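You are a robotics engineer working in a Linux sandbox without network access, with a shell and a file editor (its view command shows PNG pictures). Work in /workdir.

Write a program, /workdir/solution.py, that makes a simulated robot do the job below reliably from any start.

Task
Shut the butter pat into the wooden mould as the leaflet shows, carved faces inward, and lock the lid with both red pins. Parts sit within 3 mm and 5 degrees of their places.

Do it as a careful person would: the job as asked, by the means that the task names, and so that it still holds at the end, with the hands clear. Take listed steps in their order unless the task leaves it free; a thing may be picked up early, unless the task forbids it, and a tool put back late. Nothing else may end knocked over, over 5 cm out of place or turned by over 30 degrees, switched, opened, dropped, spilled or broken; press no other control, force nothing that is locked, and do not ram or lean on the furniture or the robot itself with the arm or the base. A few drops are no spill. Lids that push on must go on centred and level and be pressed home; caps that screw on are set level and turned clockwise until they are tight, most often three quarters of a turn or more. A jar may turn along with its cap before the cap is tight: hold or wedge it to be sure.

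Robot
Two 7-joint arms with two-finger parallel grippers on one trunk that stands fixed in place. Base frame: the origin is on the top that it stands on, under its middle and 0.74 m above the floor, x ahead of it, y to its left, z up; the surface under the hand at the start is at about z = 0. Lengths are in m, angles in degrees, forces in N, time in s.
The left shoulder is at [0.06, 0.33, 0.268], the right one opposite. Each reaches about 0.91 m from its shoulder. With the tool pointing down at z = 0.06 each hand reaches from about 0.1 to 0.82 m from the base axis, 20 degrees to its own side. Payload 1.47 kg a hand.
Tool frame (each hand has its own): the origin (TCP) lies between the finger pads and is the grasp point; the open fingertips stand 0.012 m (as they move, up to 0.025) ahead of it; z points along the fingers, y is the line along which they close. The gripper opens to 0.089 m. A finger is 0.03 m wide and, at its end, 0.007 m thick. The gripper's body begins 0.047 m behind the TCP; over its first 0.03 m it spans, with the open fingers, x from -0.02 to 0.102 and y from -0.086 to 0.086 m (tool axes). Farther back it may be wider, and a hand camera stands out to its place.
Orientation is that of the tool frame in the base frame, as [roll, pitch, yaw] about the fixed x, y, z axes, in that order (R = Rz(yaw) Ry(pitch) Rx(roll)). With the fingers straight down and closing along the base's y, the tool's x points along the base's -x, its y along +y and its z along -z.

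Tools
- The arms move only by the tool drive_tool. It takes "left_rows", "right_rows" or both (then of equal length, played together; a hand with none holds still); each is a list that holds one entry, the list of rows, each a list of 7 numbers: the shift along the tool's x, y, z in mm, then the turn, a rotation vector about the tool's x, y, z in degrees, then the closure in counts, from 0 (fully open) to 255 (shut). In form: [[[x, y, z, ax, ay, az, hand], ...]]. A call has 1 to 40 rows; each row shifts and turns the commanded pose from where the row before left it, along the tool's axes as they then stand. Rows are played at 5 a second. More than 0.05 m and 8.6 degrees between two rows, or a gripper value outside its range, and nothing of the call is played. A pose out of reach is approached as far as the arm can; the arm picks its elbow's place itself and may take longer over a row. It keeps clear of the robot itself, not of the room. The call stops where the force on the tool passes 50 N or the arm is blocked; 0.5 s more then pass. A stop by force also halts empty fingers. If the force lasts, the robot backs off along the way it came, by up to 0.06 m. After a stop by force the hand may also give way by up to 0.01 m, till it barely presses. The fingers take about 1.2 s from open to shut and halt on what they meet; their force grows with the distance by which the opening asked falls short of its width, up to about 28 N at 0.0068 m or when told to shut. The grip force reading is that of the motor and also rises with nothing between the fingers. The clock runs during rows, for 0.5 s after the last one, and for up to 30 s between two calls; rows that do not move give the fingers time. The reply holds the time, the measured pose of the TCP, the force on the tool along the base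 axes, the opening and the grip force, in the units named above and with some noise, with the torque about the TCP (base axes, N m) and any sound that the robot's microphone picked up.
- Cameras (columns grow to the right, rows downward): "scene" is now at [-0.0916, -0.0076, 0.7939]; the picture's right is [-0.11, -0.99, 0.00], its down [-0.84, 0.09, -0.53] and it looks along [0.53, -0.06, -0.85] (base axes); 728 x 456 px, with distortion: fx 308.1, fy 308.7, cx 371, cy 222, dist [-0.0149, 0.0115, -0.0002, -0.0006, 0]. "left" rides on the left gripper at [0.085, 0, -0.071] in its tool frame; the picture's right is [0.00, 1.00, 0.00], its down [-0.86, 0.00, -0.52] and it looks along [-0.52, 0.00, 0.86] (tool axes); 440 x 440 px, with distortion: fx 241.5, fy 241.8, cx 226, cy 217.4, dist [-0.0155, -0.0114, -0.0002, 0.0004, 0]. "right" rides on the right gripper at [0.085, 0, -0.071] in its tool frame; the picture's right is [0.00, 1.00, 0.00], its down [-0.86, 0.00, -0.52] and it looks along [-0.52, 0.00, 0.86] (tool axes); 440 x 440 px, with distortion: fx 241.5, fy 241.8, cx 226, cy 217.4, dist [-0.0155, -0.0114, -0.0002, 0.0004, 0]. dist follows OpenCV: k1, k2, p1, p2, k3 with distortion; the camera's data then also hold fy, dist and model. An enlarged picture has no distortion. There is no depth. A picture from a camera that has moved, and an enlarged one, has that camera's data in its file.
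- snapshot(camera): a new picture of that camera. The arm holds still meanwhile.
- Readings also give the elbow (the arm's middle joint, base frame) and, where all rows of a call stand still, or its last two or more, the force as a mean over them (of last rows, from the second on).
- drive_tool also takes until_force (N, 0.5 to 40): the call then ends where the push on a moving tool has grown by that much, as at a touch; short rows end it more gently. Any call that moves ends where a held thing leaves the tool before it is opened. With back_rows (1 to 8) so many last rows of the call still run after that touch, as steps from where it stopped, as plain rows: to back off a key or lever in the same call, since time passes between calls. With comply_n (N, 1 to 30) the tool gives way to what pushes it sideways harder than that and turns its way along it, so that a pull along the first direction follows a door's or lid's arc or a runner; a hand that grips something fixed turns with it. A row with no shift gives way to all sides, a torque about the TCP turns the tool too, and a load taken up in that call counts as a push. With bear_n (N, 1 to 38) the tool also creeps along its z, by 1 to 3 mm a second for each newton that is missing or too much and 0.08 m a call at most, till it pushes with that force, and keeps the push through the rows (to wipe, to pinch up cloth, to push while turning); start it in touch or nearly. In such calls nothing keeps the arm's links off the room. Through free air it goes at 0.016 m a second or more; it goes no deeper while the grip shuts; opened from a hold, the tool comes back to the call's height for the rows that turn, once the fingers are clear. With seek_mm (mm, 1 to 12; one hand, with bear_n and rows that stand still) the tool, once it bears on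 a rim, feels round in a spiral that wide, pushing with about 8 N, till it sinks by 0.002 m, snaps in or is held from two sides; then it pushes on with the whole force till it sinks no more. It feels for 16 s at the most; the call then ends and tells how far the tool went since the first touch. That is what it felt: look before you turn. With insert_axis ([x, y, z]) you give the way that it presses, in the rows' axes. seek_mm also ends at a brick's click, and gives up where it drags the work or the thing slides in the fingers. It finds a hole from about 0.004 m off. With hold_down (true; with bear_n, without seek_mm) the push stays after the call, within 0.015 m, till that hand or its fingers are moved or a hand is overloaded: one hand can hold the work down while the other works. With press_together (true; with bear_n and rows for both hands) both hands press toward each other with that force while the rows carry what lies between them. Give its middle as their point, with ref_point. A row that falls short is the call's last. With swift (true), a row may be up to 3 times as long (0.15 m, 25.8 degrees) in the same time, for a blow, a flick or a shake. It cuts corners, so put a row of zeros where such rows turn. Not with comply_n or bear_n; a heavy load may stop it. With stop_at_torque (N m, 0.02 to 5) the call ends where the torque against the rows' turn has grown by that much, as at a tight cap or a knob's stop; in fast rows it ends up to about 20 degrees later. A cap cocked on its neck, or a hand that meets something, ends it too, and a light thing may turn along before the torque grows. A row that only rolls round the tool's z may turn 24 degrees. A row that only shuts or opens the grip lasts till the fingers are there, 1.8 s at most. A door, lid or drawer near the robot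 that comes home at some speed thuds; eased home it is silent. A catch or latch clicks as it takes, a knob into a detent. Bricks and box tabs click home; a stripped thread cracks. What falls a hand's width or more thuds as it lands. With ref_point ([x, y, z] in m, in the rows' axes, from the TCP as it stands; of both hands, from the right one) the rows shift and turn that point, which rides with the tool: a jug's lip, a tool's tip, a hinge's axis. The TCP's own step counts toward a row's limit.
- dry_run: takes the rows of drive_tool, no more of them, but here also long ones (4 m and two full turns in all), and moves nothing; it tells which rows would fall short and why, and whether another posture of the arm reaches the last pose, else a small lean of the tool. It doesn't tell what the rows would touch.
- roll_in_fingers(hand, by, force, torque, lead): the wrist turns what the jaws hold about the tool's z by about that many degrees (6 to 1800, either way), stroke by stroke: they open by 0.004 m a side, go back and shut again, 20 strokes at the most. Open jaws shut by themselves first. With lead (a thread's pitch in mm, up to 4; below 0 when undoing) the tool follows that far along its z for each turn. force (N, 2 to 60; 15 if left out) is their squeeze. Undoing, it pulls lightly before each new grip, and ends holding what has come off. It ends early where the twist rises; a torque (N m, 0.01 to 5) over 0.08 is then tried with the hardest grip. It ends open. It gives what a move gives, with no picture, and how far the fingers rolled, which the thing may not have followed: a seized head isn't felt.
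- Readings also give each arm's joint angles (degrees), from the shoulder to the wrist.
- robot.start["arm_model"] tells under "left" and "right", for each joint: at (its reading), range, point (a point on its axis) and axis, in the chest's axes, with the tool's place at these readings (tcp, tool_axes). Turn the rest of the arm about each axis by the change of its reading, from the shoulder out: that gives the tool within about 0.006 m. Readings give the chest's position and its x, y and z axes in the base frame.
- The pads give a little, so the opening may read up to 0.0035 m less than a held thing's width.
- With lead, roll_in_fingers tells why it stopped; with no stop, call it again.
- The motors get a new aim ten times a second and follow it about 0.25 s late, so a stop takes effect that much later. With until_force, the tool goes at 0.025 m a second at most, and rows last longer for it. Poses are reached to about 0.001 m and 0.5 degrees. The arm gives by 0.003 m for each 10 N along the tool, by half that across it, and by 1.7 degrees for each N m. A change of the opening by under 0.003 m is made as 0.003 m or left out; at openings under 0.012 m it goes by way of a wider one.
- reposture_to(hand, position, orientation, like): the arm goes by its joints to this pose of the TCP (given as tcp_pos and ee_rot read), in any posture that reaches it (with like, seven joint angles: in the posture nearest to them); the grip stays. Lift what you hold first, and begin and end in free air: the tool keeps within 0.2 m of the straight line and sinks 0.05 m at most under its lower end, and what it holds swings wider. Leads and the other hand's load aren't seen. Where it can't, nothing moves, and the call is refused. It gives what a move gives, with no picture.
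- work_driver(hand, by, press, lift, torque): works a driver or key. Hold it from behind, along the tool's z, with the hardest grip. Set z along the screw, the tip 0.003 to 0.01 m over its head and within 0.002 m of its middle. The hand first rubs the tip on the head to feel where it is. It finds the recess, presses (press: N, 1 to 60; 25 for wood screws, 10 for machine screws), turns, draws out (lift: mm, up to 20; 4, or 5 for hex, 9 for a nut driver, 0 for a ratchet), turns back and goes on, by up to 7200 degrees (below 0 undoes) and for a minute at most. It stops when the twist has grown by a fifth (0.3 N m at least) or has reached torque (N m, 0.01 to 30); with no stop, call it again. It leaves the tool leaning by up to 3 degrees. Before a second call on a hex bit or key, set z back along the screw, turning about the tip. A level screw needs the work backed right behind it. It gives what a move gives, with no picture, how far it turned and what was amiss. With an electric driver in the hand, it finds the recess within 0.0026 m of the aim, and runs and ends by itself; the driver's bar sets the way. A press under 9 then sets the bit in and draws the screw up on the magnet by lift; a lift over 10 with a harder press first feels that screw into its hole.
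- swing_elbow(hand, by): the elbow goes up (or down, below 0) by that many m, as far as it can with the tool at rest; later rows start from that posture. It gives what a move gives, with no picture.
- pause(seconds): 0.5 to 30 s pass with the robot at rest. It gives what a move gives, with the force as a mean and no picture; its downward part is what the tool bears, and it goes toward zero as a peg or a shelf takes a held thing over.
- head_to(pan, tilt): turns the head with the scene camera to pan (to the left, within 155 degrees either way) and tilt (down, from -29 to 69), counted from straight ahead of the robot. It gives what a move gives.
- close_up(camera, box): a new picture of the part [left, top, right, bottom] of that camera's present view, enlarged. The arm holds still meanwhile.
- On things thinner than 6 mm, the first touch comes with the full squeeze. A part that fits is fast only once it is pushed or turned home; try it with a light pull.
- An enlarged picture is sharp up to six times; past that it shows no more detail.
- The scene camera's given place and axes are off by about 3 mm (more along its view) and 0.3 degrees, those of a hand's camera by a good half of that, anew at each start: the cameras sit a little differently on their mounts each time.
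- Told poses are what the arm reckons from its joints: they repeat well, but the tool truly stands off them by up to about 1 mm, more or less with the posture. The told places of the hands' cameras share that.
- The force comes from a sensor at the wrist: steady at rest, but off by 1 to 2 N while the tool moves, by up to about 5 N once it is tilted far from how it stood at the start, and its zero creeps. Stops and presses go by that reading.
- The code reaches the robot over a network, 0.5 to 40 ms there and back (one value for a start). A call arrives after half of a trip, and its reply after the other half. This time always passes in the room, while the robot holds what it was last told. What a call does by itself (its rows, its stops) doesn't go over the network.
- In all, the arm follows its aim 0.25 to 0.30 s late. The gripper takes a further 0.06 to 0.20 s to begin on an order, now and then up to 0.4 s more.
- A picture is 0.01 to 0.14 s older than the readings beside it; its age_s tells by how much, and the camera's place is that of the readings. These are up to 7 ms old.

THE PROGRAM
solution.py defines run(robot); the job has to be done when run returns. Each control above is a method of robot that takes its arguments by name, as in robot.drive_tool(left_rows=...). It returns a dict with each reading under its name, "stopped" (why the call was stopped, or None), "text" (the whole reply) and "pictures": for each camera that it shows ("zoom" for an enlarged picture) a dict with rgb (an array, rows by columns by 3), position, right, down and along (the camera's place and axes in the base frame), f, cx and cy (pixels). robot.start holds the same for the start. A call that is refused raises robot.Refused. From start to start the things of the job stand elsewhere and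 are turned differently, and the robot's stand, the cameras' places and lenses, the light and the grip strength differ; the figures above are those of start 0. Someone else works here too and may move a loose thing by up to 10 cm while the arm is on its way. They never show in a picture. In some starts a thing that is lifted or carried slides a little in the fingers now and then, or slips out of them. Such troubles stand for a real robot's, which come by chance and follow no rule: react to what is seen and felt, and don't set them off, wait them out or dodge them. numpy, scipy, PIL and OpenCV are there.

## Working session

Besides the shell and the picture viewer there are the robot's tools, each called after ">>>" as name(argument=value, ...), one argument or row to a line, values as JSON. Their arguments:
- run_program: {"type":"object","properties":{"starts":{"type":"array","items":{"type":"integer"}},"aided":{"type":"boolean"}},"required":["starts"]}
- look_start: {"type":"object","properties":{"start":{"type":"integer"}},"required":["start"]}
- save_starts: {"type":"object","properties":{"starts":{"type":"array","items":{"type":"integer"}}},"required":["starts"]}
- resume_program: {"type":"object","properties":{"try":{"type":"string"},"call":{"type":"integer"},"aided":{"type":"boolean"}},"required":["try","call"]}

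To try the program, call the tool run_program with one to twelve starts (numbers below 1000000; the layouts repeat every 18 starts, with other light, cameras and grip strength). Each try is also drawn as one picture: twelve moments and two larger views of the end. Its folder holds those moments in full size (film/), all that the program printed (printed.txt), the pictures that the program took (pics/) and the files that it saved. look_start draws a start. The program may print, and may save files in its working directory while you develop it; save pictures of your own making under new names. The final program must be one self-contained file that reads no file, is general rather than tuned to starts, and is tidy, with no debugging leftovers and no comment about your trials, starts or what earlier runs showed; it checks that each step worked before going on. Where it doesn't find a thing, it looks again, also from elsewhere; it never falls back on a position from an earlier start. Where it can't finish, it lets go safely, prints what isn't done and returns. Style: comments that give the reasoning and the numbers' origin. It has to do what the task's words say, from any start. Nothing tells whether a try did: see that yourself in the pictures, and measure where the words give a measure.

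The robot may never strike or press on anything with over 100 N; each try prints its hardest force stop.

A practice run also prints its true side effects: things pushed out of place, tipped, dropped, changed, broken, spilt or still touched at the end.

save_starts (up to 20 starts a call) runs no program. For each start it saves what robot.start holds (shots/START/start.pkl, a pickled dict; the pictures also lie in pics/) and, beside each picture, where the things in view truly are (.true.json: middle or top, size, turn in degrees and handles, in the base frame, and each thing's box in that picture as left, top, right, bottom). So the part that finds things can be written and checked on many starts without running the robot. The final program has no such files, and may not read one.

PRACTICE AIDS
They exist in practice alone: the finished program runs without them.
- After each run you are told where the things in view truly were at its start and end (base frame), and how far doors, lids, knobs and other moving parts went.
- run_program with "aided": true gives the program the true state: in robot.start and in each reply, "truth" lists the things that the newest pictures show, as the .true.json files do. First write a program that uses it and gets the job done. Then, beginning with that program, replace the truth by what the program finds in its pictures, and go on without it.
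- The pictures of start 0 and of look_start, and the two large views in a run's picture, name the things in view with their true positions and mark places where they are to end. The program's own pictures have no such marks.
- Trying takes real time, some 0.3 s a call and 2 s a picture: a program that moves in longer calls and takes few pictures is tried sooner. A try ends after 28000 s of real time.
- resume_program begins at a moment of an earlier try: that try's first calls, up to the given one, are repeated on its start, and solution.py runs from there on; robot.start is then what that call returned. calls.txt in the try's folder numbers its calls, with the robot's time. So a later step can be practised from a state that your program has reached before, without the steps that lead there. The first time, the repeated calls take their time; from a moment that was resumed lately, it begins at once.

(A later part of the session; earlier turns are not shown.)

```bash
cd /workdir; cat dev/geo.py dev/parts.py
```

```text
import collections
import contextlib
import functools
import itertools
import math

import cv2
import numpy as np
from scipy.spatial import ConvexHull, cKDTree
from scipy.spatial.transform import Rotation as Rot

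MM = 0.001
X, Y, Z = np.eye(3)


def pose(p=(0, 0, 0), R=np.eye(3)):
    T = np.eye(4)
    T[:3, :3], T[:3, 3] = R, p
    return T


def shift(x=0.0, y=0.0, z=0.0):
    return pose((x, y, z))


def turn(axis, degrees):
    return pose(R=Rot.from_rotvec(np.asarray(axis) * degrees, degrees=True).as_matrix())


def inv(T):
    return pose(-T[:3, :3].T @ T[:3, 3], T[:3, :3].T)


def apply(T, points):
    return points @ T[:3, :3].T + T[:3, 3]


def unit(vectors):
    return vectors / (np.linalg.norm(vectors, axis=-1, keepdims=True) + 1e-12)


def twist(v):
    """The pose made of a shift (m) and a rotation vector (rad)."""
    return pose(v[:3], Rot.from_rotvec(v[3:]).as_matrix())


def untwist(T):
    return np.r_[T[:3, 3], Rot.from_matrix(T[:3, :3]).as_rotvec()]


def heading(T):
    return math.degrees(math.atan2(T[1, 0], T[0, 0]))


def apart(A, B):
    """Distance (m) and angle (degrees) between two poses."""
    v = untwist(inv(A) @ B)
    return np.linalg.norm(v[:3]), math.degrees(np.linalg.norm(v[3:]))


def box(x, y, z):
    return list(itertools.product(x, y, z))


def mirrored(pieces, axis):
    flip = np.where(np.arange(3) == axis, -1, 1)
    return list(pieces) + [np.array(piece) * flip for piece in pieces]


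def prism(outline, z):
    return [(a, b, c) for a, b in outline for c in z]


def round_piece(profile, sides=24):
    """A solid of revolution about z from (radius, z) pairs."""
    angles = np.arange(sides) * 2 * np.pi / sides
    return [(r * math.cos(a), r * math.sin(a), z) for r, z in profile for a in angles]


class Shape:
    """A union of convex pieces, each given by its corners in mm, with points on its edges
    every `spacing` mm. Its sharp edges are rounded with the radius `rounding`."""

    def __init__(self, pieces, spacing=2.5, rounding=0.0):
        self.hulls = [ConvexHull(np.array(piece, float) * MM) for piece in pieces]
        faces = [np.unique(h.equations.round(7), axis=0) for h in self.hulls]
        self.planes = np.concatenate(faces)
        self.first = np.cumsum([0] + [len(f) for f in faces[:-1]])
        self.corners = np.concatenate([h.points for h in self.hulls])
        self.low, self.high = self.corners.min(0), self.corners.max(0)
        self.middle = (self.low + self.high) / 2
        self.radius = np.linalg.norm(self.corners - self.middle, axis=1).max()
        if spacing:
            self._sample_edges(spacing * MM, rounding * MM)

    def distance(self, points):
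        """A lower bound of the distance to the shape; negative inside it."""
        d = points @ self.planes[:, :3].T + self.planes[:, 3]
        return np.maximum.reduceat(d, self.first, axis=-1).min(-1)

    def hides(self, eye, points, grow):
        """Which points the shape, grown by `grow`, hides from the eye."""
        height = self.planes[:, :3] @ eye + self.planes[:, 3] - grow
        rate = (points - eye) @ self.planes[:, :3].T
        rate[rate == 0] = 1e-12
        t = -height / rate
        enter = np.maximum.reduceat(np.where(rate < 0, t, 0), self.first, axis=1)
        leave = np.minimum.reduceat(np.where(rate > 0, t, 1), self.first, axis=1)
        return (np.maximum(enter, 0) < np.minimum(leave, 1)).any(1)

    def _sample_edges(self, spacing, rounding):
        rows = []
        for hull in self.hulls:
            for i, neighbours in enumerate(hull.neighbors):
                for j in neighbours[neighbours > i]:
                    n1, n2 = hull.equations[i, :3], hull.equations[j, :3]
                    if n1 @ n2 > 0.9999:
                        continue
                    a, b = hull.points[np.intersect1d(hull.simplices[i], hull.simplices[j])]
                    length = np.linalg.norm(b - a)
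                    count = max(1, round(length / spacing))
                    rows += [(a + (b - a) * (k + 0.5) / count, (b - a) / length, n1, n2) for k in range(count)]
        points, along, n1, n2 = np.array(rows).transpose(1, 0, 2)
        # Where pieces join, the solid fills half or all of a small ring round the seam: that is no edge.
        angles = (np.arange(24) + 0.37) * 2 * np.pi / 24
        ring = np.cos(angles)[:, None, None] * n1 + np.sin(angles)[:, None, None] * np.cross(along, n1)
        solid = np.array([self.distance(points + 0.3 * MM * offset) < 0 for offset in ring])
        filled, sharp = solid.mean(0), (n1 * n2).sum(1) < 0.6
        real = np.where(sharp, (abs(filled - 0.5) > 0.1) & (filled < 0.9), filled < 0.55)
        real[cKDTree(points).query_pairs(0.1 * MM, output_type="ndarray")[:, 1]] = False
        self.points, self.along, self.n1, self.n2, self.sharp = (a[real] for a in (points, along, n1, n2, sharp))
        self.outward = unit(np.where(solid[..., None], 0, ring).sum(0)[real])
        self.rounding = rounding * (sharp & (filled < 0.5))[real, None]

    def edges_from(self, eye):
        """The edge points that show from the eye, as outline or as crease, and their directions."""
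        ray = unit(eye - self.points)
        c1, c2 = (ray * self.n1).sum(1), (ray * self.n2).sum(1)
        outline, crease = c1 * c2 <= 0, self.sharp & (np.minimum(c1, c2) > 0.08)
        shown = np.flatnonzero((outline | crease) & (abs((ray * self.along).sum(1)) < 0.985))
        shown = shown[~self.hides(eye, (self.points + 0.3 * MM * self.outward)[shown], -0.05 * MM)]
        # A rounded edge is a piece of a cylinder: an outline where the ray grazes it, else a crease down its middle.
        grazed = unit(np.cross(self.along, ray))
        grazed *= np.sign((grazed * self.outward).sum(1, keepdims=True))
        axis = self.points - self.rounding * (self.n1 + self.n2) / (1 + (self.n1 * self.n2).sum(1, keepdims=True))
        points = axis + self.rounding * np.where(outline[:, None], grazed, self.outward)
        return points[shown], self.along[shown]


class Body:
    """A shape at a pose."""

    def __init__(self, shape, T):
        self.shape, self.T = shape, T

    @property
    def middle(self):
        return apply(self.T, self.shape.middle)

    @property
    def corners(self):
        return apply(self.T, self.shape.corners)

    def hides(self, eye, points, grow):
        hidden = np.linalg.norm(np.cross(unit(points - eye), self.middle - eye), axis=1) < self.shape.radius + 2 * grow
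        back = inv(self.T)
        hidden[hidden] = self.shape.hides(apply(back, eye), apply(back, points[hidden]), grow)
        return hidden


class View:
    """An undistorted picture with its camera's pose (x right, y down, z along)."""

    def __init__(self, picture, correction=np.eye(4), blockers=()):
        self.f, self.c = picture["f"], np.array([picture["cx"], picture["cy"]])
        rgb = np.ascontiguousarray(picture["rgb"][..., :3], np.uint8)
        if "dist" in picture:
            K = np.array([[self.f, 0, self.c[0]], [0, picture["fy"], self.c[1]], [0, 0, 1]])
            square = np.array([[self.f, 0, self.c[0]], [0, self.f, self.c[1]], [0, 0, 1]])
            maps = cv2.initUndistortRectifyMap(K, np.array(picture["dist"], float), None, square, rgb.shape[1::-1], cv2.CV_32F)
            rgb = cv2.remap(rgb, *maps, cv2.INTER_CUBIC, borderMode=cv2.BORDER_REPLICATE)
        self.rgb = rgb
        self.smooth = cv2.GaussianBlur(rgb.astype(np.float32), (0, 0), 0.8)
        self.clear = np.pad(np.ones(np.array(rgb.shape[:2]) - 8, np.uint8), 4)      # pixels that may be used
        axes = Rot.from_matrix(np.array([picture[k] for k in ("right", "down", "along")]).T).as_matrix()
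        self.T = pose(picture["position"], axes) @ correction
        self.blockers = list(blockers)

    @property
    def eye(self):
        return self.T[:3, 3]

    def project(self, points):
        local = (points - self.eye) @ self.T[:3, :3]
        return self.c + self.f * local[..., :2] / np.maximum(local[..., 2:], 1e-3)

    def scale(self, point):
        """Pixels for each metre at that point."""
        return self.f / max((point - self.eye) @ self.T[:3, 2], 0.02)

    def sample(self, image, uv):
        flat = uv.astype(np.float32).reshape(len(uv), -1, 2)
        values = cv2.remap(image, flat, None, cv2.INTER_LINEAR, borderMode=cv2.BORDER_REPLICATE)
        return values.reshape(uv.shape[:-1] + image.shape[2:])

    def cover(self, balls):
        """Leaves out the pixels behind the robot's links."""
        for ball in balls[(balls[:, :3] - self.eye) @ self.T[:3, 2] > balls[:, 3] + 0.02]:
            across = np.linalg.svd((ball[:3] - self.eye)[None])[2][1:]
            rim = ball[:3] + ball[3] * np.array(round_piece([(1.08, 0)], 12))[:, :2] @ across
            cv2.fillConvexPoly(self.clear, self.project(rim).clip(-9999, 9999).astype(np.int32), 0)
        return self

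    def shows(self, points, others=()):
        """Which points are in the picture and not behind, or just beside, something else."""
        if len(points) == 0:
            return np.zeros(0, bool)
        shown = self.sample(self.clear, self.project(points)) > 0
        lifted = points + 3 * MM * unit(self.eye - points)      # clear of what they rest on
        for bodies, margin in ((others, 0.7 * MM), (self.blockers, 1.5 * MM)):
            for body in bodies:
                shown[shown] = ~body.hides(self.eye, lifted[shown], margin)
        return shown

    def edges(self, shape, T, others=()):
        """The edge points of a shape at T that this view shows, and their directions, in the shape's frame."""
        points, along = shape.edges_from(apply(inv(T), self.eye))
        shown = self.shows(apply(T, points), others)
        return points[shown], along[shown]

    def edge_offsets(self, points, along, reach):
        """For each edge point: the picture's normal to it, the offset (px) of the likeliest
        colour step within `reach` px along that normal, and the step's contrast."""
        uv = self.project(points)
        tangent = unit(self.project(points + 0.1 * MM * along) - uv)
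        normal = tangent @ np.array([[0, 1], [-1, 0]])
        steps = np.arange(-math.ceil(2 * reach) - 2, math.ceil(2 * reach) + 3) / 2
        line = uv[:, None] + steps[:, None] * normal[:, None]
        profile = sum(self.sample(self.smooth, line + t * tangent[:, None]) for t in (-1.5, 0, 1.5)) / 3
        slope = np.linalg.norm(profile[:, 2:] - profile[:, :-2], axis=2)
        contrast = slope / (np.linalg.norm(profile[:, 1:-1], axis=2) + 60)
        before, here, after = slope[:, :-2], slope[:, 1:-1], slope[:, 2:]
        peak = (here >= before) & (here > after)
        merit = peak * np.minimum(contrast[:, 1:-1], 0.12) * np.exp(-0.5 * (steps[2:-2] / (0.6 * reach)) ** 2)
        pick = np.arange(len(uv)), merit.argmax(1)
        bend = np.minimum(before[pick] - 2 * here[pick] + after[pick], -1e-6)
        offset = steps[2:-2][pick[1]] + 0.25 * np.clip((before[pick] - after[pick]) / bend, -1, 1)
        return normal, offset, contrast[:, 1:-1][pick] * peak[pick]

    def pixel_rates(self, points, normal):
        """How fast each point's image moves along its normal (px) as the point moves (m)."""
        local = (points - self.eye) @ self.T[:3, :3]
        sideways = normal * self.f / local[:, 2:]
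        return np.c_[sideways, -(sideways * local[:, :2]).sum(1) / local[:, 2]] @ self.T[:3, :3].T


def spread(shifts, turns):
    """Standard deviations of a pose along and about its own axes, from mm and degrees."""
    return np.r_[np.broadcast_to(shifts, 3) * MM, np.radians(np.broadcast_to(turns, 3))]


Fit = collections.namedtuple("Fit", "T match seen merit")


def fit(shape, T, views, sigma, others=(), reach=4 * MM, prior=None):
    """Draws the shape's edges onto the pictures' edges by robust least squares, seeking them
    within `reach` at first and ever closer. `sigma` ties the pose to the prior.

    Gives the pose, how well the edge points in view match (0 to 1), what share is in view, and a
    merit to compare poses by: there, points that alone tell of the pose count for more, and a
    match of few points is drawn toward the 0.3 that chance gives."""
    prior = T if prior is None else prior
    scales = [view.scale(apply(T, shape.middle)) for view in views]
    # An edge matches within a pixel, or within the 0.35 mm by which a model may be off.
    tolerances = [max(1.0, 0.35 * MM * scale) for scale in scales]
    rounds = 2 + max(0, math.ceil(math.log(max(reach * s / (1.5 * t) for s, t in zip(scales, tolerances))) / math.log(1.7)))
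    for k in range(rounds):
        rows = []
        for view, scale, tolerance in zip(views, scales, tolerances):
            points, along = view.edges(shape, T, others)
            if len(points):
                r = max(1.5 * tolerance, reach * scale / 1.7 ** k)
                normal, offset, contrast = view.edge_offsets(apply(T, points), along @ T[:3, :3].T, r)
                rate = view.pixel_rates(apply(T, points), normal) @ T[:3, :3]
                rows.append(np.c_[np.c_[rate, np.cross(points, rate), offset, 0 * offset + r] / tolerance, contrast])
        if not rows:
            return Fit(T, 0.0, 0.0, 0.0)
        table = np.concatenate(rows)
        J, offset, r, weight = table[:, :6], table[:, 6], table[:, 7], np.clip((table[:, 8] - 0.008) / 0.04, 0, 1)
        drift, step = untwist(inv(prior) @ T), np.zeros(6)
        for width in (r, r / 2, r / 3, r / 3):
            w = weight / (1 + ((offset - J @ step) / width) ** 2) ** 2 / np.maximum(1.0, r / 2) ** 2
            step = np.linalg.solve(J.T * w @ J + np.diag(sigma ** -2.0), J.T * w @ offset - drift / sigma ** 2)
        T = T @ twist(step)
    whole = sum(len(shape.edges_from(apply(inv(T), view.eye))[0]) for view in views)
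    matches = (abs(offset - J @ step) < 1) * np.sqrt(weight)
    leverage = (J @ np.linalg.inv(J.T @ J + np.diag(sigma ** -2.0)) * J).sum(1)
    merit = (matches.mean() + np.average(matches, weights=leverage)) / 2
    return Fit(T, matches.mean(), min(1.0, len(offset) / whole), (merit * len(offset) + 0.3 * 15) / (len(offset) + 15))
from geo import *


# ---------------------------------------------------------------------------------------------
# The things (mm; origin in the middle of the foot, the pin's in its middle). The sizes were
# measured by fitting these models to enlarged pictures from several sides.
# ---------------------------------------------------------------------------------------------

ROUNDING = 0.8                  # of the wood's edges
SLOTS = (90, 30, -30, -90)      # where the sides stand along the rack's y
CRADLES = (20, 85)              # where the pins lie along the board's x


def tray(x, y):
    """A 10 mm plate with rounded corners."""
    corner = ((x, y - 12), (x - 3.5, y - 3.5), (x - 12, y))
    return prism([(i * a, j * b) for a, b in corner for i in (1, -1) for j in (1, -1)], (0, 10))


def base_pieces():
    """An 18 mm plate with two grooves 8 mm deep, and two posts with a square hole each."""
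    ends = [box((60.6, 100), (34.3, 45.7), (10, 18))]
    rim = [box((-100, 100), (45.7, 66), (10, 18))] + mirrored(ends, 0)
    post = [box(x, (-6, 6), z) for x, z in (((66, 90), (18, 90.2)), ((66, 72.3), (90.2, 101.6)),
                                            ((83.7, 90), (90.2, 101.6)), ((66, 90), (101.6, 115)))]
    return [box((-100, 100), (-66, 66), (0, 10)), box((-100, 100), (-34.3, 34.3), (10, 18))] + mirrored(rim, 1) + mirrored(post, 0)


def side_pieces(whole, notched):
    """A board 120 by 10 mm with two notches, each 40 mm from its middle."""
    return [box((-60, 60), (-5, 5), whole), box((-34.4, 34.4), (-5, 5), notched)] + mirrored([box((45.6, 60), (-5, 5), notched)], 0)


def lid_pieces():
    """A plate with a plug under it, a knob on it and two ears with a slot for a post."""
    z = (10, 22)
    plate = prism([(i * x, j * y) for x, y in ((48, 46), (58, 15)) for i in (1, -1) for j in (1, -1)], z)
    ear = [box((58, 65.2), (-15, 15), z), box((90.8, 100), (-15, 15), z)] + mirrored([box((65.2, 90.8), (6.8, 15), z)], 1)
    knob = [round_piece([(10, 22), (10, 30)]), round_piece([(13, 30), (15, 33), (15, 47), (14, 49), (12, 50)])]
    return [plate, box((-33, 33), (-33, 33), (0, 10))] + knob + mirrored(ear, 0)


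def board_pieces():
    """The board with its square of paper and two cradles for each pin."""
    cradle = (((-12, -5.6), 26), ((-5.6, 5.6), 22), ((5.6, 12), 26))
    cradles = [box((x + a, x + b), (y - 3, y + 3), (10, top)) for x in CRADLES for y in (-88, -42) for (a, b), top in cradle]
    return [tray(120, 130), box((-110, -20), (-110, -20), (10, 10.5))] + cradles


SHAPES = {
    "base": Shape(base_pieces(), rounding=ROUNDING),
    "tall side": Shape(side_pieces((0, 37), (37, 68)), 2, ROUNDING),
    "low side": Shape(side_pieces((31.4, 60), (0, 31.4)), 2, ROUNDING),
    "butter": Shape([round_piece([(25.2, 0), (27.2, 0.8), (28, 2.8), (28, 43.2), (27.2, 45.2), (25.2, 46)], 48)]),
    "lid": Shape(lid_pieces(), rounding=ROUNDING),
    "pin": Shape([np.array(round_piece([(3.5, -35), (5, -32), (5, 32), (3.5, 35)]))[:, [2, 0, 1]]], 1),
    "rack": Shape([tray(90, 130)] + [box((-28, 28), (y + 6 * s, y + 12 * s), (10, 22)) for y in SLOTS for s in (1, -1)], 4, ROUNDING),
    "board": Shape(board_pieces(), 4, ROUNDING),
    "leaflet": Shape([box((-210, 210), (-96, 96), (0, 1)),
                      [(x, y, z) for x in (-210, 210) for y, z in ((-96.5, 0), (-95, 0), (56, 265), (57.5, 265))]], 8),
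}
```

```bash
cd /workdir; cat dev/see.py dev/table.py
```

```text
from parts import *


# ---------------------------------------------------------------------------------------------
# Finding things in pictures
# ---------------------------------------------------------------------------------------------

# Colours are taken against the table's own, which takes out exposure and colour cast: mean and
# spread of log green, log red/green and log blue/green, sampled from the things' tops.
DARK = (-0.6, 0.13, 0.05), (0.25, 0.07, 0.09)
PALE = (0.0, -0.04, 0.02), (0.25, 0.06, 0.08)
COLOURS = {"base": DARK, "rack": DARK, "board": DARK, "tall side": PALE, "low side": PALE, "lid": PALE,
           "butter": ((0.22, -0.10, -0.15), (0.2, 0.05, 0.06)), "pin": ((-0.8, 0.55, 0.22), (0.4, 0.15, 0.15)),
           "leaflet": ((0.1, -0.08, 0.18), (0.3, 0.06, 0.07))}


def mosaic(wide, tiles):
    """One sharp view from a wide one and enlarged parts of it, each of which has its own exposure."""
    zoom = max(tile.f for tile in tiles) / wide.f
    size = tuple(int(n * zoom) for n in wide.rgb.shape[1::-1])

    def spread_out(view, image):
        k = wide.f * zoom / view.f
        return cv2.warpAffine(image, np.c_[k * np.eye(2), wide.c * zoom - k * view.c], size, flags=cv2.INTER_CUBIC)

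    rough = spread_out(wide, wide.rgb).astype(np.float32)
    total, weights = 1e-3 * rough, np.full(rough.shape[:2], 1e-3, np.float32)
    for tile in tiles:
        weight = spread_out(tile, cv2.distanceTransform(tile.clear, cv2.DIST_C, 3)).clip(0, 20)
        sharp = spread_out(tile, tile.rgb).astype(np.float32)
        gain = np.median((rough[weight > 1][::7] + 1) / (sharp[weight > 1][::7] + 1), 0)
        total += weight[..., None] * sharp * gain
        weights += weight
    right, down, along = wide.T[:3, :3].T
    return View(dict(rgb=(total / weights[..., None]).clip(0, 255), f=wide.f * zoom, cx=wide.c[0] * zoom, cy=wide.c[1] * zoom,
                     position=wide.eye, right=right, down=down, along=along))


class Search:
    """Slides and turns a shape's outline over the part of a view that shows a rectangle of the
    table. Level edges keep their shape when the view is laid onto the plane that they lie in."""

    def __init__(self, view, low, high, cell, margin, steepest=0.3):
        self.view, self.cell = view, cell
        self.steepest = steepest        # the sine of the steepest edges used: they show alike only over a small rectangle
        self.low, self.count = np.array(low), (np.subtract(high, low) / cell).astype(int) + 1
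        self.pad = int(margin / cell) + 2
        self.centre = np.r_[np.add(low, high) / 2, 0]
        blur = max(0.4 * cell / 2 * view.scale(self.centre), 0.8)
        self.tones = np.log(cv2.GaussianBlur(view.rgb.astype(np.float32), (0, 0), blur) + 8)
        self.planes, self.tints = {}, {}

    def pixels(self, z, split):
        x, y = (low + (np.arange((n + 2 * self.pad) * split) / split - self.pad) * self.cell for low, n in zip(self.low, self.count))
        return self.view.project(np.stack(np.broadcast_arrays(x[:, None], y, z), -1).astype(np.float32))

    def edge_maps(self, level):
        """For each of 8 directions, how strongly an edge runs that way through each cell of a plane."""
        if level not in self.planes:
            uv = self.pixels(level * 0.01, 2)
            flat = self.view.sample(self.tones, uv)
            gx, gy = cv2.Sobel(flat, -1, 0, 1) / 4, cv2.Sobel(flat, -1, 1, 0) / 4
            xx, xy, yy = (np.einsum("ijk,ijk->ij", a, b) for a, b in ((gx, gx), (gx, gy), (gy, gy)))
            across = [np.sqrt(np.maximum(xx * s * s - 2 * xy * s * c + yy * c * c, 0))
                      for s, c in ((math.sin(k * math.pi / 8), math.cos(k * math.pi / 8)) for k in range(8))]
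            pure = [cv2.dilate(np.maximum(across[k] - 1.5 * across[k - 4], 0), np.ones((3, 3)))[::2, ::2] for k in range(8)]
            maps = np.array([p / (p + 0.15) for p in pure], np.float32)
            # Clutter has edges every way; what is out of sight counts as a weak edge.
            self.planes[level] = np.where(self.view.sample(self.view.clear, uv[::2, ::2]) > 0, maps - 0.5 * maps.mean(0), np.float32(0.2))
        return self.planes[level]

    def table_tone(self):
        tones = self.view.sample(self.tones, self.pixels(0, 1)[self.pad:-self.pad, self.pad:-self.pad]).reshape(-1, 3)
        warm = tones[(tones[:, 0] - tones[:, 2] > 0.35) & (tones[:, 0] - tones[:, 1] < 0.6)]
        return np.median(warm[warm[:, 1] > np.median(warm[:, 1]) - 0.1], 0) if len(warm) else tones.mean(0)

    def tint_map(self, level, colour):
        if (level, colour) not in self.tints:
            uv = self.pixels(level * 0.01, 1)
            red, green, blue = np.moveaxis(self.view.sample(self.tones, uv) - self.table_tone, -1, 0)
            misfit = sum(((value - mean) / sigma) ** 2 for value, mean, sigma in zip((green, red - green, blue - green), *colour))
            self.tints[level, colour] = np.where(self.view.sample(self.view.clear, uv) > 0, np.exp(-misfit / 4), 0.3).astype(np.float32)
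        return self.tints[level, colour]

    def mean(self, points, maps):
        """For every cell, the mean of what the points meet when the shape's origin is there."""
        levels = np.round(points[:, 2] / 0.01).astype(int)
        ray = self.centre + points - self.view.eye
        cells = np.round((points + ray * ((levels * 0.01 - points[:, 2]) / ray[:, 2])[:, None])[:, :2] / self.cell).astype(int)
        total = np.zeros(self.count, np.float32)
        for k, (i, j) in enumerate(cells.clip(-self.pad, self.pad) + self.pad):
            total += maps(k, levels[k])[i:i + self.count[0], j:j + self.count[1]]
        return total / max(len(points), 1)

    def scores(self, shape, T, top, colour, lifts):
        """For each lift and every cell: how well the shape at T, so lifted, matches when it is over that cell."""
        points, along = shape.edges_from(apply(inv(T), self.view.eye - self.centre))
        points, along = apply(T, points), along @ T[:3, :3].T
        chosen = np.flatnonzero(abs(along[:, 2]) < self.steepest)
        chosen = chosen[np.linspace(0, len(chosen) - 1, min(len(chosen), 120 if len(lifts) == 1 else 60)).astype(int)]
        points, along, ray = points[chosen], along[chosen], self.centre + points[chosen] - self.view.eye
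        along = along - ray * (along[:, 2] / ray[:, 2])[:, None]        # as it shows in a level plane
        ways = np.round(np.arctan2(along[:, 1], along[:, 0]) * 8 / np.pi).astype(int) % 8
        scores = np.array([self.mean(points + lift * Z, lambda k, z: self.edge_maps(z)[ways[k]]) for lift in lifts])
        if colour is not None:
            scores *= [0.3 + self.mean(apply(T, top) + lift * Z, lambda k, z: self.tint_map(z, colour)) for lift in lifts]
        return scores


def likeliest(searches, shape, rest, yaws, colour=None, count=4, lifts=(0,)):
    """The best poses, with scores, of the shape at `rest`, turned by any of the yaws and raised by any of the lifts."""
    grid, top = searches[0], top_points(shape, rest)[::1 if len(lifts) == 1 else 3]
    best, turned, lifted = np.full(grid.count, -1, np.float32), np.zeros(grid.count), np.zeros(grid.count)
    for yaw in yaws:
        scores = sum(search.scores(shape, turn(Z, yaw) @ rest, top, colour, lifts) for search in searches) / len(searches)
        for lift, score in zip(lifts, scores):
            better = score > best
            best[better], turned[better], lifted[better] = score[better], yaw, lift
    peaks = np.argwhere(best == cv2.dilate(best, np.ones((5, 5))))
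    peaks = peaks[np.argsort(-best[tuple(peaks.T)])[:count]]
    return [(float(best[i, j]), shift(*(grid.low + grid.cell * np.array([i, j])), lifted[i, j]) @ turn(Z, turned[i, j]) @ rest) for i, j in peaks]


def top_points(shape, rest):
    """Points on the faces that look upward when the shape is at `rest`."""
    corners = apply(rest, shape.corners)
    low, high = corners.min(0), corners.max(0)
    spots = low[:2] + (high - low)[:2] * (0.04 + 0.92 * np.random.default_rng(0).random((80, 2)))
    columns = np.concatenate(np.broadcast_arrays(spots[:, None, :1], spots[:, None, 1:], np.arange(high[2], low[2], -MM)[:, None]), -1)
    columns = apply(inv(rest), columns)
    inside = shape.distance(columns) < 0.5 * MM
    return columns[np.arange(len(spots)), inside.argmax(1)][inside.any(1)]


def carved_face(view, kind, T, others):
    """Whether a side's flower is on its +y face (1) or its -y face (-1); 0 if this view can't tell.

    The flower's six dark petals make the brightness swing six times round its middle."""
    middle = np.array([0, 0, 35 if kind == "tall side" else 27]) * MM
    facing = unit(apply(inv(T), view.eye) - middle)[1]
    angle, radius = (a.ravel() for a in np.meshgrid(np.radians(np.arange(0, 360, 5)), np.array([10, 12, 14]) * MM))
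    swings = []
    for dx, dz in itertools.product(np.array([-2, 0, 2]) * MM, repeat=2):
        ring = apply(T, middle + np.c_[dx + radius * np.cos(angle), np.full(len(angle), np.sign(facing) * 5 * MM), dz + radius * np.sin(angle)])
        shown = view.shows(ring, others)
        if shown.mean() > 0.6:
            tone = np.log(view.sample(view.smooth, view.project(ring[shown])).sum(1) + 20)
            a = angle[shown]
            swings.append(np.linalg.lstsq(np.c_[-np.cos(6 * a), np.cos(a), np.sin(a), a ** 0], tone, rcond=None)[0][0])
    if not swings or abs(facing) < 0.2:
        return 0
    return int(np.sign(facing)) * (1 if max(swings) > 0.07 else -1 if max(swings) < 0.025 and abs(facing) > 0.35 else 0)
from see import *


# ---------------------------------------------------------------------------------------------
# What lies where
# ---------------------------------------------------------------------------------------------

SIDES = ("tall side", "low side")
PARTS = SIDES + ("lid", "butter", "pin")
FLAT = ("base", "board", "rack")
# The part of the table that the hands can reach.
TABLE = np.array([(0.03, -0.72), (0.95, 0.6)])
# For each kind: the turn after which it looks the same again, the height (mm) at which it is
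# kept (on the table, on the 10 mm board or rack, in a cradle), and the least score of a find.
KINDS = {"leaflet": (360, 0, 0.36), "base": (180, 0, 0.36), "board": (360, 0, 0.18), "rack": (180, 0, 0.2),
         "tall side": (180, 10, 0.4), "low side": (180, 10, 0.45), "lid": (180, 10, 0.36),
         "butter": (1, 10, 0.27), "pin": (180, 27, 0.36)}
ROUND_ABOUT = {"pin": 0, "butter": 2}       # the axis about which a turn doesn't show
RUMMAGE = 0.15                              # how far round a spot a fallen part is sought


class Thing(Body):
    def __init__(self, kind):
        super().__init__(SHAPES[kind], None)        # no pose while it isn't found
        self.kind = kind
        self.faced = kind not in SIDES              # a side's pose has the carved face on +y once this is set
        self.seat = None                            # its pose on the base once it is fitted
        self.held = False
        self.last = None                            # its last pose, once it has gone missing
        self.fallen = False                         # it may lie any way round, and on anything


def attitudes(kind):
    """Lists of the ways in which a part may lie, as turns: first on level ground, then propped up on something."""
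    if kind in ROUND_ABOUT:
        level, tilts = (0, 90) if kind == "butter" else (0,), itertools.product((0,), range(0, 91, 15))
        level = [(0, pitch) for pitch in level]
    else:
        level, tilts = ((0, 0), (90, 0)) if kind in SIDES else ((0, 0),), itertools.product(range(0, 181, 18), (0, 18, -18, 38, -38, 62, -62))
    return [[turn(Y, pitch) @ turn(X, roll) for roll, pitch in group] for group in (level, [tilt for tilt in tilts if tilt not in level])]


def levelled(thing, T):
    """The same pose of a round part, turned so that its y axis is level and its z axis doesn't point down."""
    if thing.kind not in ROUND_ABOUT:
        return T
    axis = T[:3, ROUND_ABOUT[thing.kind]] * (1 if thing.kind == "pin" or T[2, 2] > 0 else -1)
    y = unit(np.cross(Z, axis + 1e-6 * X))
    R = np.c_[axis, y, np.cross(axis, y)] if thing.kind == "pin" else np.c_[np.cross(y, axis), y, axis]
    return pose(apply(T, thing.shape.middle), R) @ shift(*-thing.shape.middle)


def edge_gap(body, others):
    """The least distance of a body's edges from the table and the others; negative where it sticks in one."""
    points = apply(body.T, body.shape.points)
    return min([points[:, 2].min()] + [other.shape.distance(apply(inv(other.T), points)).min() for other in others])


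def joined(bodies):
    """One shape made of several, for the search."""
    return Shape([apply(body.T, hull.points) / MM for body in bodies for hull in body.shape.hulls], 5)


class Table:
    def __init__(self):
        self.things = [Thing(kind) for kind in KINDS for _ in range(2 if kind in SIDES or kind == "pin" else 1)]
        self.leaflet, self.base, self.board, self.rack = self.things[:4]
        self.moulds = {}

    def known(self, but=None):
        return [thing for thing in self.things if thing.T is not None and thing is not but]

    def standing(self, but=None):
        return [thing for thing in self.known(but) if not thing.held]

    def loose(self, *kinds):
        return [thing for thing in self.standing() if thing.kind in kinds and thing.seat is None]

    def fitted(self, *kinds):
        return [thing for thing in self.things if thing.seat is not None and (not kinds or thing.kind in kinds)]

    def put(self, thing, T):
        """Sets a pose; what is fitted to the thing or stands on it goes along."""
        if thing is self.base:
            for part in self.fitted():
                part.T = None if T is None else T @ part.seat
        elif thing in (self.board, self.rack) and thing.T is not None and T is not None:
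            for part in self.loose(*PARTS):
                if self.over(thing, part.middle):
                    part.T = T @ inv(thing.T) @ part.T
        thing.T = T

    def lose(self, thing):
        if thing.T is not None:
            thing.last, thing.held, thing.seat = thing.T, False, None
            self.put(thing, None)

    def over(self, tray, point):
        return tray.T is not None and tray.shape.distance(apply(inv(tray.T), np.r_[point[:2], 5 * MM])) < 0

    def play(self, thing):
        """How far a resting thing's pose may be from a level guess. Lid and butter may lie aslant on
        the board's edge; sides and pins show too little of their height and tilt to leave them free."""
        if thing.fallen:        # it was measured from two sides
            return spread(2, 2)
        if thing.kind in ("lid", "butter"):
            return spread(5, (6, 6, 3))
        if thing.kind == "pin":
            return spread((5, 5, 1), (1, 0.5, 4))
        return spread((5, 5, 0.7), (1, 0.3, 3) if thing.kind in SIDES else (0.2, 0.2, 3))

    def match(self, thing, T, views, sigma=None, reach=4 * MM, whole=False):
        """Fits a thing's edges; with `whole`, the base's together with those of what is fitted to it."""
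        sigma = np.array(self.play(thing) if sigma is None else sigma)
        if thing.kind in ROUND_ABOUT:
            sigma[3 + ROUND_ABOUT[thing.kind]] = 1e-4
        others = [other for other in self.known(thing) if other.kind != "leaflet" or thing.kind != "board"]
        if whole and thing is self.base:
            return fit(self.outline(thing), T, views, sigma, [other for other in others if other.seat is None], reach)
        return fit(thing.shape, T, views, sigma, others, reach)

    def cradle(self, point, turned=0):
        """The pose of a pin in the cradle at that point, if there is one."""
        cradles = [self.board.T @ turn(Z, turned) @ shift(x * MM, -65 * MM, 27 * MM) @ turn(Z, 90)
                   for x in CRADLES if self.board.T is not None]
        return next((T for T in cradles if np.linalg.norm(T[:3, 3] - point) < 0.015), None)

    def rested(self, thing, T, view):
        """One view hardly tells a thing's height, so this slides it along the line of sight till it
        rests on what is under it: the table, the board, the rack or a cradle."""
        height, trays = KINDS[thing.kind][1] * MM, (self.board, self.rack)
        if height and all(tray.T is not None for tray in trays):
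            ray = T[:3, 3] - view.eye
            kept = T[:3, 3] + ray * (height - T[2, 3]) / ray[2]
            if thing.kind != "pin" or all(self.cradle(kept, turned) is None for turned in (0, 180)):
                height = 10 * MM * any(self.over(tray, kept) for tray in trays) - thing.shape.low[2]
        ray = T[:3, 3] - view.eye
        return shift(*(ray * (height - T[2, 3]) / ray[2])) @ T

    def settled(self, thing, T, within):
        """Sets a stray part down on what is under it, if that changes its height by less than `within`."""
        others = [other for other in self.standing(thing) if other is not self.leaflet]
        poses = [shift(z=lift) @ T for lift in np.arange(-within, within, 0.5 * MM)]
        free = [edge_gap(Body(thing.shape, P), others) > 0 for P in poses]
        return poses[free.index(True)] if any(free) and not free[0] else T

    def taken(self, thing, T):
        """Whether another thing is known to be where this one would be."""
        middle = apply(T, thing.shape.middle)
        if thing.kind in FLAT:
            return any(np.linalg.norm(other.middle - middle) < 0.12 for other in self.standing(thing) if other.kind in FLAT)
        return any(np.linalg.norm(other.middle - middle) < 0.025 or other.shape.distance(apply(inv(other.T), middle)) < 2 * MM
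                   for other in self.standing(thing) if other.kind in PARTS)

    # ----- close by

    def track(self, thing, view, within):
        """Updates a thing that is within that distance of its last pose; tells whether it was there."""
        found = self.match(thing, thing.T, [view])
        if thing.fallen:
            found = max(found, self.match(thing, thing.T, [view], reach=8 * MM), key=lambda f: f.merit)
        elif found.merit < 0.75:
            search = Search(view, thing.T[:2, 3] - within, thing.T[:2, 3] + within, 2 * MM if within < 0.05 else 3 * MM, thing.shape.radius + 0.02)
            yaws = heading(thing.T) + (np.arange(-12, 13, 2) if within < 0.05 else np.arange(-60, 61, 3)) * (thing.kind != "butter")
            rest = shift(z=self.rested(thing, thing.T, view)[2, 3])
            starts = [self.rested(thing, T, view) for _, T in likeliest([search], self.outline(thing), rest, np.unique(yaws), count=3)]
            if thing is self.base and self.fitted():
                starts = [self.match(thing, T, [view], whole=True).T for T in starts]
            finds = [self.match(thing, T, [view]) for T in starts if not self.taken(thing, T)]
            found = max([found] + finds, key=lambda f: f.merit)
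        if found.merit < 0.58:
            return False
        stray = thing.fallen or thing.kind == "pin" and self.cradle(thing.middle) is None
        self.put(thing, self.settled(thing, found.T, 4 * MM) if stray else found.T)
        return True

    def align(self, view, mark):
        """Shifts a view till it agrees with the known pose of a thing; tells whether it shows that thing."""
        found = self.match(mark, mark.T, [view], spread(4, (0.3, 0.3, 1)), 7 * MM)
        if found.match > 0.55 and found.seen > 0.15:
            view.T = mark.T @ inv(found.T) @ view.T
            return True
        return False

    def track_around(self, thing, view):
        """Updates a thing and its neighbours; tells whether it, and the rack that holds it, were there."""
        near = [other for other in self.standing() if other.seat is None and other is not self.leaflet
                and np.linalg.norm(other.middle - thing.middle) < other.shape.radius + 0.06]
        there = {other: self.track(other, view, 0.02) for other in near}
        return there[thing] and (thing.kind not in SIDES or there.get(self.rack, True))

    def outline(self, thing):
        """The shape to search for: the base with what is fitted to it."""
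        parts = tuple(self.fitted())
        if thing is not self.base or not parts:
            return thing.shape
        if parts not in self.moulds:
            self.moulds[parts] = joined([Body(thing.shape, np.eye(4))] + [Body(part.shape, part.seat) for part in parts])
        return self.moulds[parts]

    # ----- anywhere

    def candidates(self, thing, search):
        """Lists of (score, pose): first where the thing is kept before use, then from all of the table."""
        period, height, _ = KINDS[thing.kind]
        shapes = [(self.outline(thing), period, COLOURS[thing.kind])]
        if thing.kind in SIDES and self.rack.T is not None:
            yield [(1.0, self.rack.T @ shift(0, y * MM, 10 * MM)) for y in SLOTS]
        if thing is self.base and self.fitted():
            shapes = [(self.outline(thing), 360, None)]
        if thing is self.rack and len(self.fitted()) < 3:       # the sides hide most of it, so it is sought with them
            sides = [Body(SHAPES[kind], shift(0, y * MM, 10 * MM)) for kind, y in zip(2 * SIDES, SLOTS)]
            shapes.insert(0, (joined([Body(thing.shape, np.eye(4))] + sides), 360, None))
        for shape, period, colour in shapes:
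            # The yaw's step moves the outline by one cell or so.
            yaws = np.arange(0, period, np.clip(math.degrees(1.25 * search.cell / np.linalg.norm(shape.high[:2])), 2, 8))
            best = likeliest([search], shape, shift(z=height * MM), yaws, colour, 10 if thing.kind in SIDES else 5)
            yield [(score, self.rested(thing, T, search.view)) for score, T in best]

    def seek(self, thing, search, least):
        """The best fit of a thing that matches at least that well, or None."""
        for starts in self.candidates(thing, search):
            finds = [(score, self.match(thing, T, [search.view], reach=5 * MM, whole=True))
                     for score, T in starts if score > KINDS[thing.kind][2] and not self.taken(thing, T)]
            finds = [(score * (0.5 + f.match), f) for score, f in finds if f.match > least and not self.taken(thing, f.T)]
            if finds:
                return max(finds, key=lambda find: find[0])[1]
        return None

    def survey(self, view, low, high):
        """Seeks, in that rectangle of the table, what is missing and what the view doesn't show where it was."""
        search = Search(view, low, high, 4 * MM, 0.24)
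        for thing in self.things:
            if thing.held or thing.seat is not None or thing.fallen and thing.T is not None:
                continue
            least = 0.7 if thing.kind in SIDES else 0.3
            if thing.T is not None:
                there = self.match(thing, thing.T, [view], reach=7 * MM, whole=True)
                if there.seen < 0.15 or there.match > 0.6:
                    continue
                least = max(least, there.match + 0.15)
            found = self.seek(thing, search, least)
            if found and (thing.T is None or apart(thing.T, found.T)[0] > 0.02):
                thing.T, thing.faced, thing.fallen = None, thing.kind not in SIDES, False
                self.put(thing, found.T)
        self.cradle_pins()
        self.read_faces(view)

    def resting_poses(self, thing, views, spot):
        """Lists of poses to try for a part that may lie any way round, the likeliest lists first."""
        yield [thing.last]
        searches = [Search(view, spot[:2] - RUMMAGE, spot[:2] + RUMMAGE, 3.5 * MM, 0.09, steepest=0.8) for view in views]
        shape, lifts = thing.shape, np.array([0, 10, 20, 32, 46, 62, 78, 90]) * MM      # up to the lid's top
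        for turns in attitudes(thing.kind):
            starts = []
            for R in turns:
                rest = R @ shift(*-shape.middle)
                rest[2, 3] -= apply(rest, shape.corners)[:, 2].min()
                starts += likeliest(searches, shape, rest, np.arange(0, 360, 7.5), COLOURS[thing.kind], 4, lifts)
            yield [T for _, T in sorted(starts, key=lambda start: -start[0])[:30]]

    def rummage(self, thing, views, spot):
        """Seeks a missing part round the spot, however it lies; tells whether it is there."""
        others, finds, best = [other for other in self.standing(thing) if other is not self.leaflet], [], None
        firm = [other for other in others if other.kind in FLAT or other.seat is not None]      # it may have knocked the rest aside
        for starts in self.resting_poses(thing, views, spot):
            for T in starts:
                found = self.match(thing, self.match(thing, T, views, spread(8, 10), 8 * MM).T, views, spread(4, 5), 3 * MM)
                # Two cameras may be 3 mm off each, which makes 12 mm in height.
                body = Body(thing.shape, self.settled(thing, found.T, 12 * MM) if found.merit > 0.68 else found.T)
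                if edge_gap(body, firm) > -3.5 * MM and edge_gap(body, others) < 4 * MM and not self.taken(thing, body.T):
                    finds.append(found._replace(T=body.T))      # it neither sticks in something nor floats
            best = max(finds, key=lambda f: (f.merit - 0.45) * (0.3 + f.seen), default=None)
            if best and best.merit > 0.8:
                break
        if best is None or best.merit < 0.68:       # chance gives up to 0.63 among the many poses tried
            return False
        thing.T, thing.fallen = levelled(thing, best.T), True
        if thing.kind in SIDES:     # one that came straight down has its faces as before
            thing.T = min(thing.T, thing.T @ turn(Z, 180), key=lambda T: apart(T, thing.last)[1])
            thing.faced &= bool(apart(thing.T, thing.last)[1] < 20 and np.linalg.norm((thing.T - thing.last)[:2, 3]) < 0.015)
        return True

    def cradle_pins(self):
        """The board's outline is the same either way round, and a far pin is a few pixels: each sets the other right."""
        if self.board.T is not None:
            if any(self.cradle(pin.middle, 180) is not None for pin in self.loose("pin")):
                self.board.T = self.board.T @ turn(Z, 180)
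            for pin in self.loose("pin"):
                cradle = self.cradle(pin.middle)
                pin.T = pin.T if cradle is None or pin.fallen else cradle

    def read_faces(self, view):
        for side in self.standing():
            if not side.faced:
                found = self.match(side, side.T, [view])
                face = found.match > 0.65 and carved_face(view, side.kind, found.T, self.known(side))
                if face:
                    side.T, side.faced = found.T @ turn(Z, 90 - 90 * face), True

    def sort_sides(self, view):
        """From a slant, tall and low sides can be told apart, and their faces read."""
        if self.rack.T is not None:
            self.track(self.rack, view, 0.02)
        unread = [side for side in self.things if side.kind in SIDES and side.seat is None and (side.T is None or not (side.faced or side.fallen))]
        places = [side.T for side in unread]

        def merit(order):
            for side, T in zip(unread, order):
                side.T, side.faced, side.fallen = T, False, False
            return sum(self.match(side, side.T, [view]).match for side in unread if side.T is not None)

        talls = sum(side.kind == SIDES[0] for side in unread)
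        orders = [[places[i] for i in chosen + tuple(set(range(len(places))) - set(chosen))]
                  for chosen in itertools.combinations(range(len(places)), talls)]
        merit(max(orders, key=merit))
        self.read_faces(view)
```

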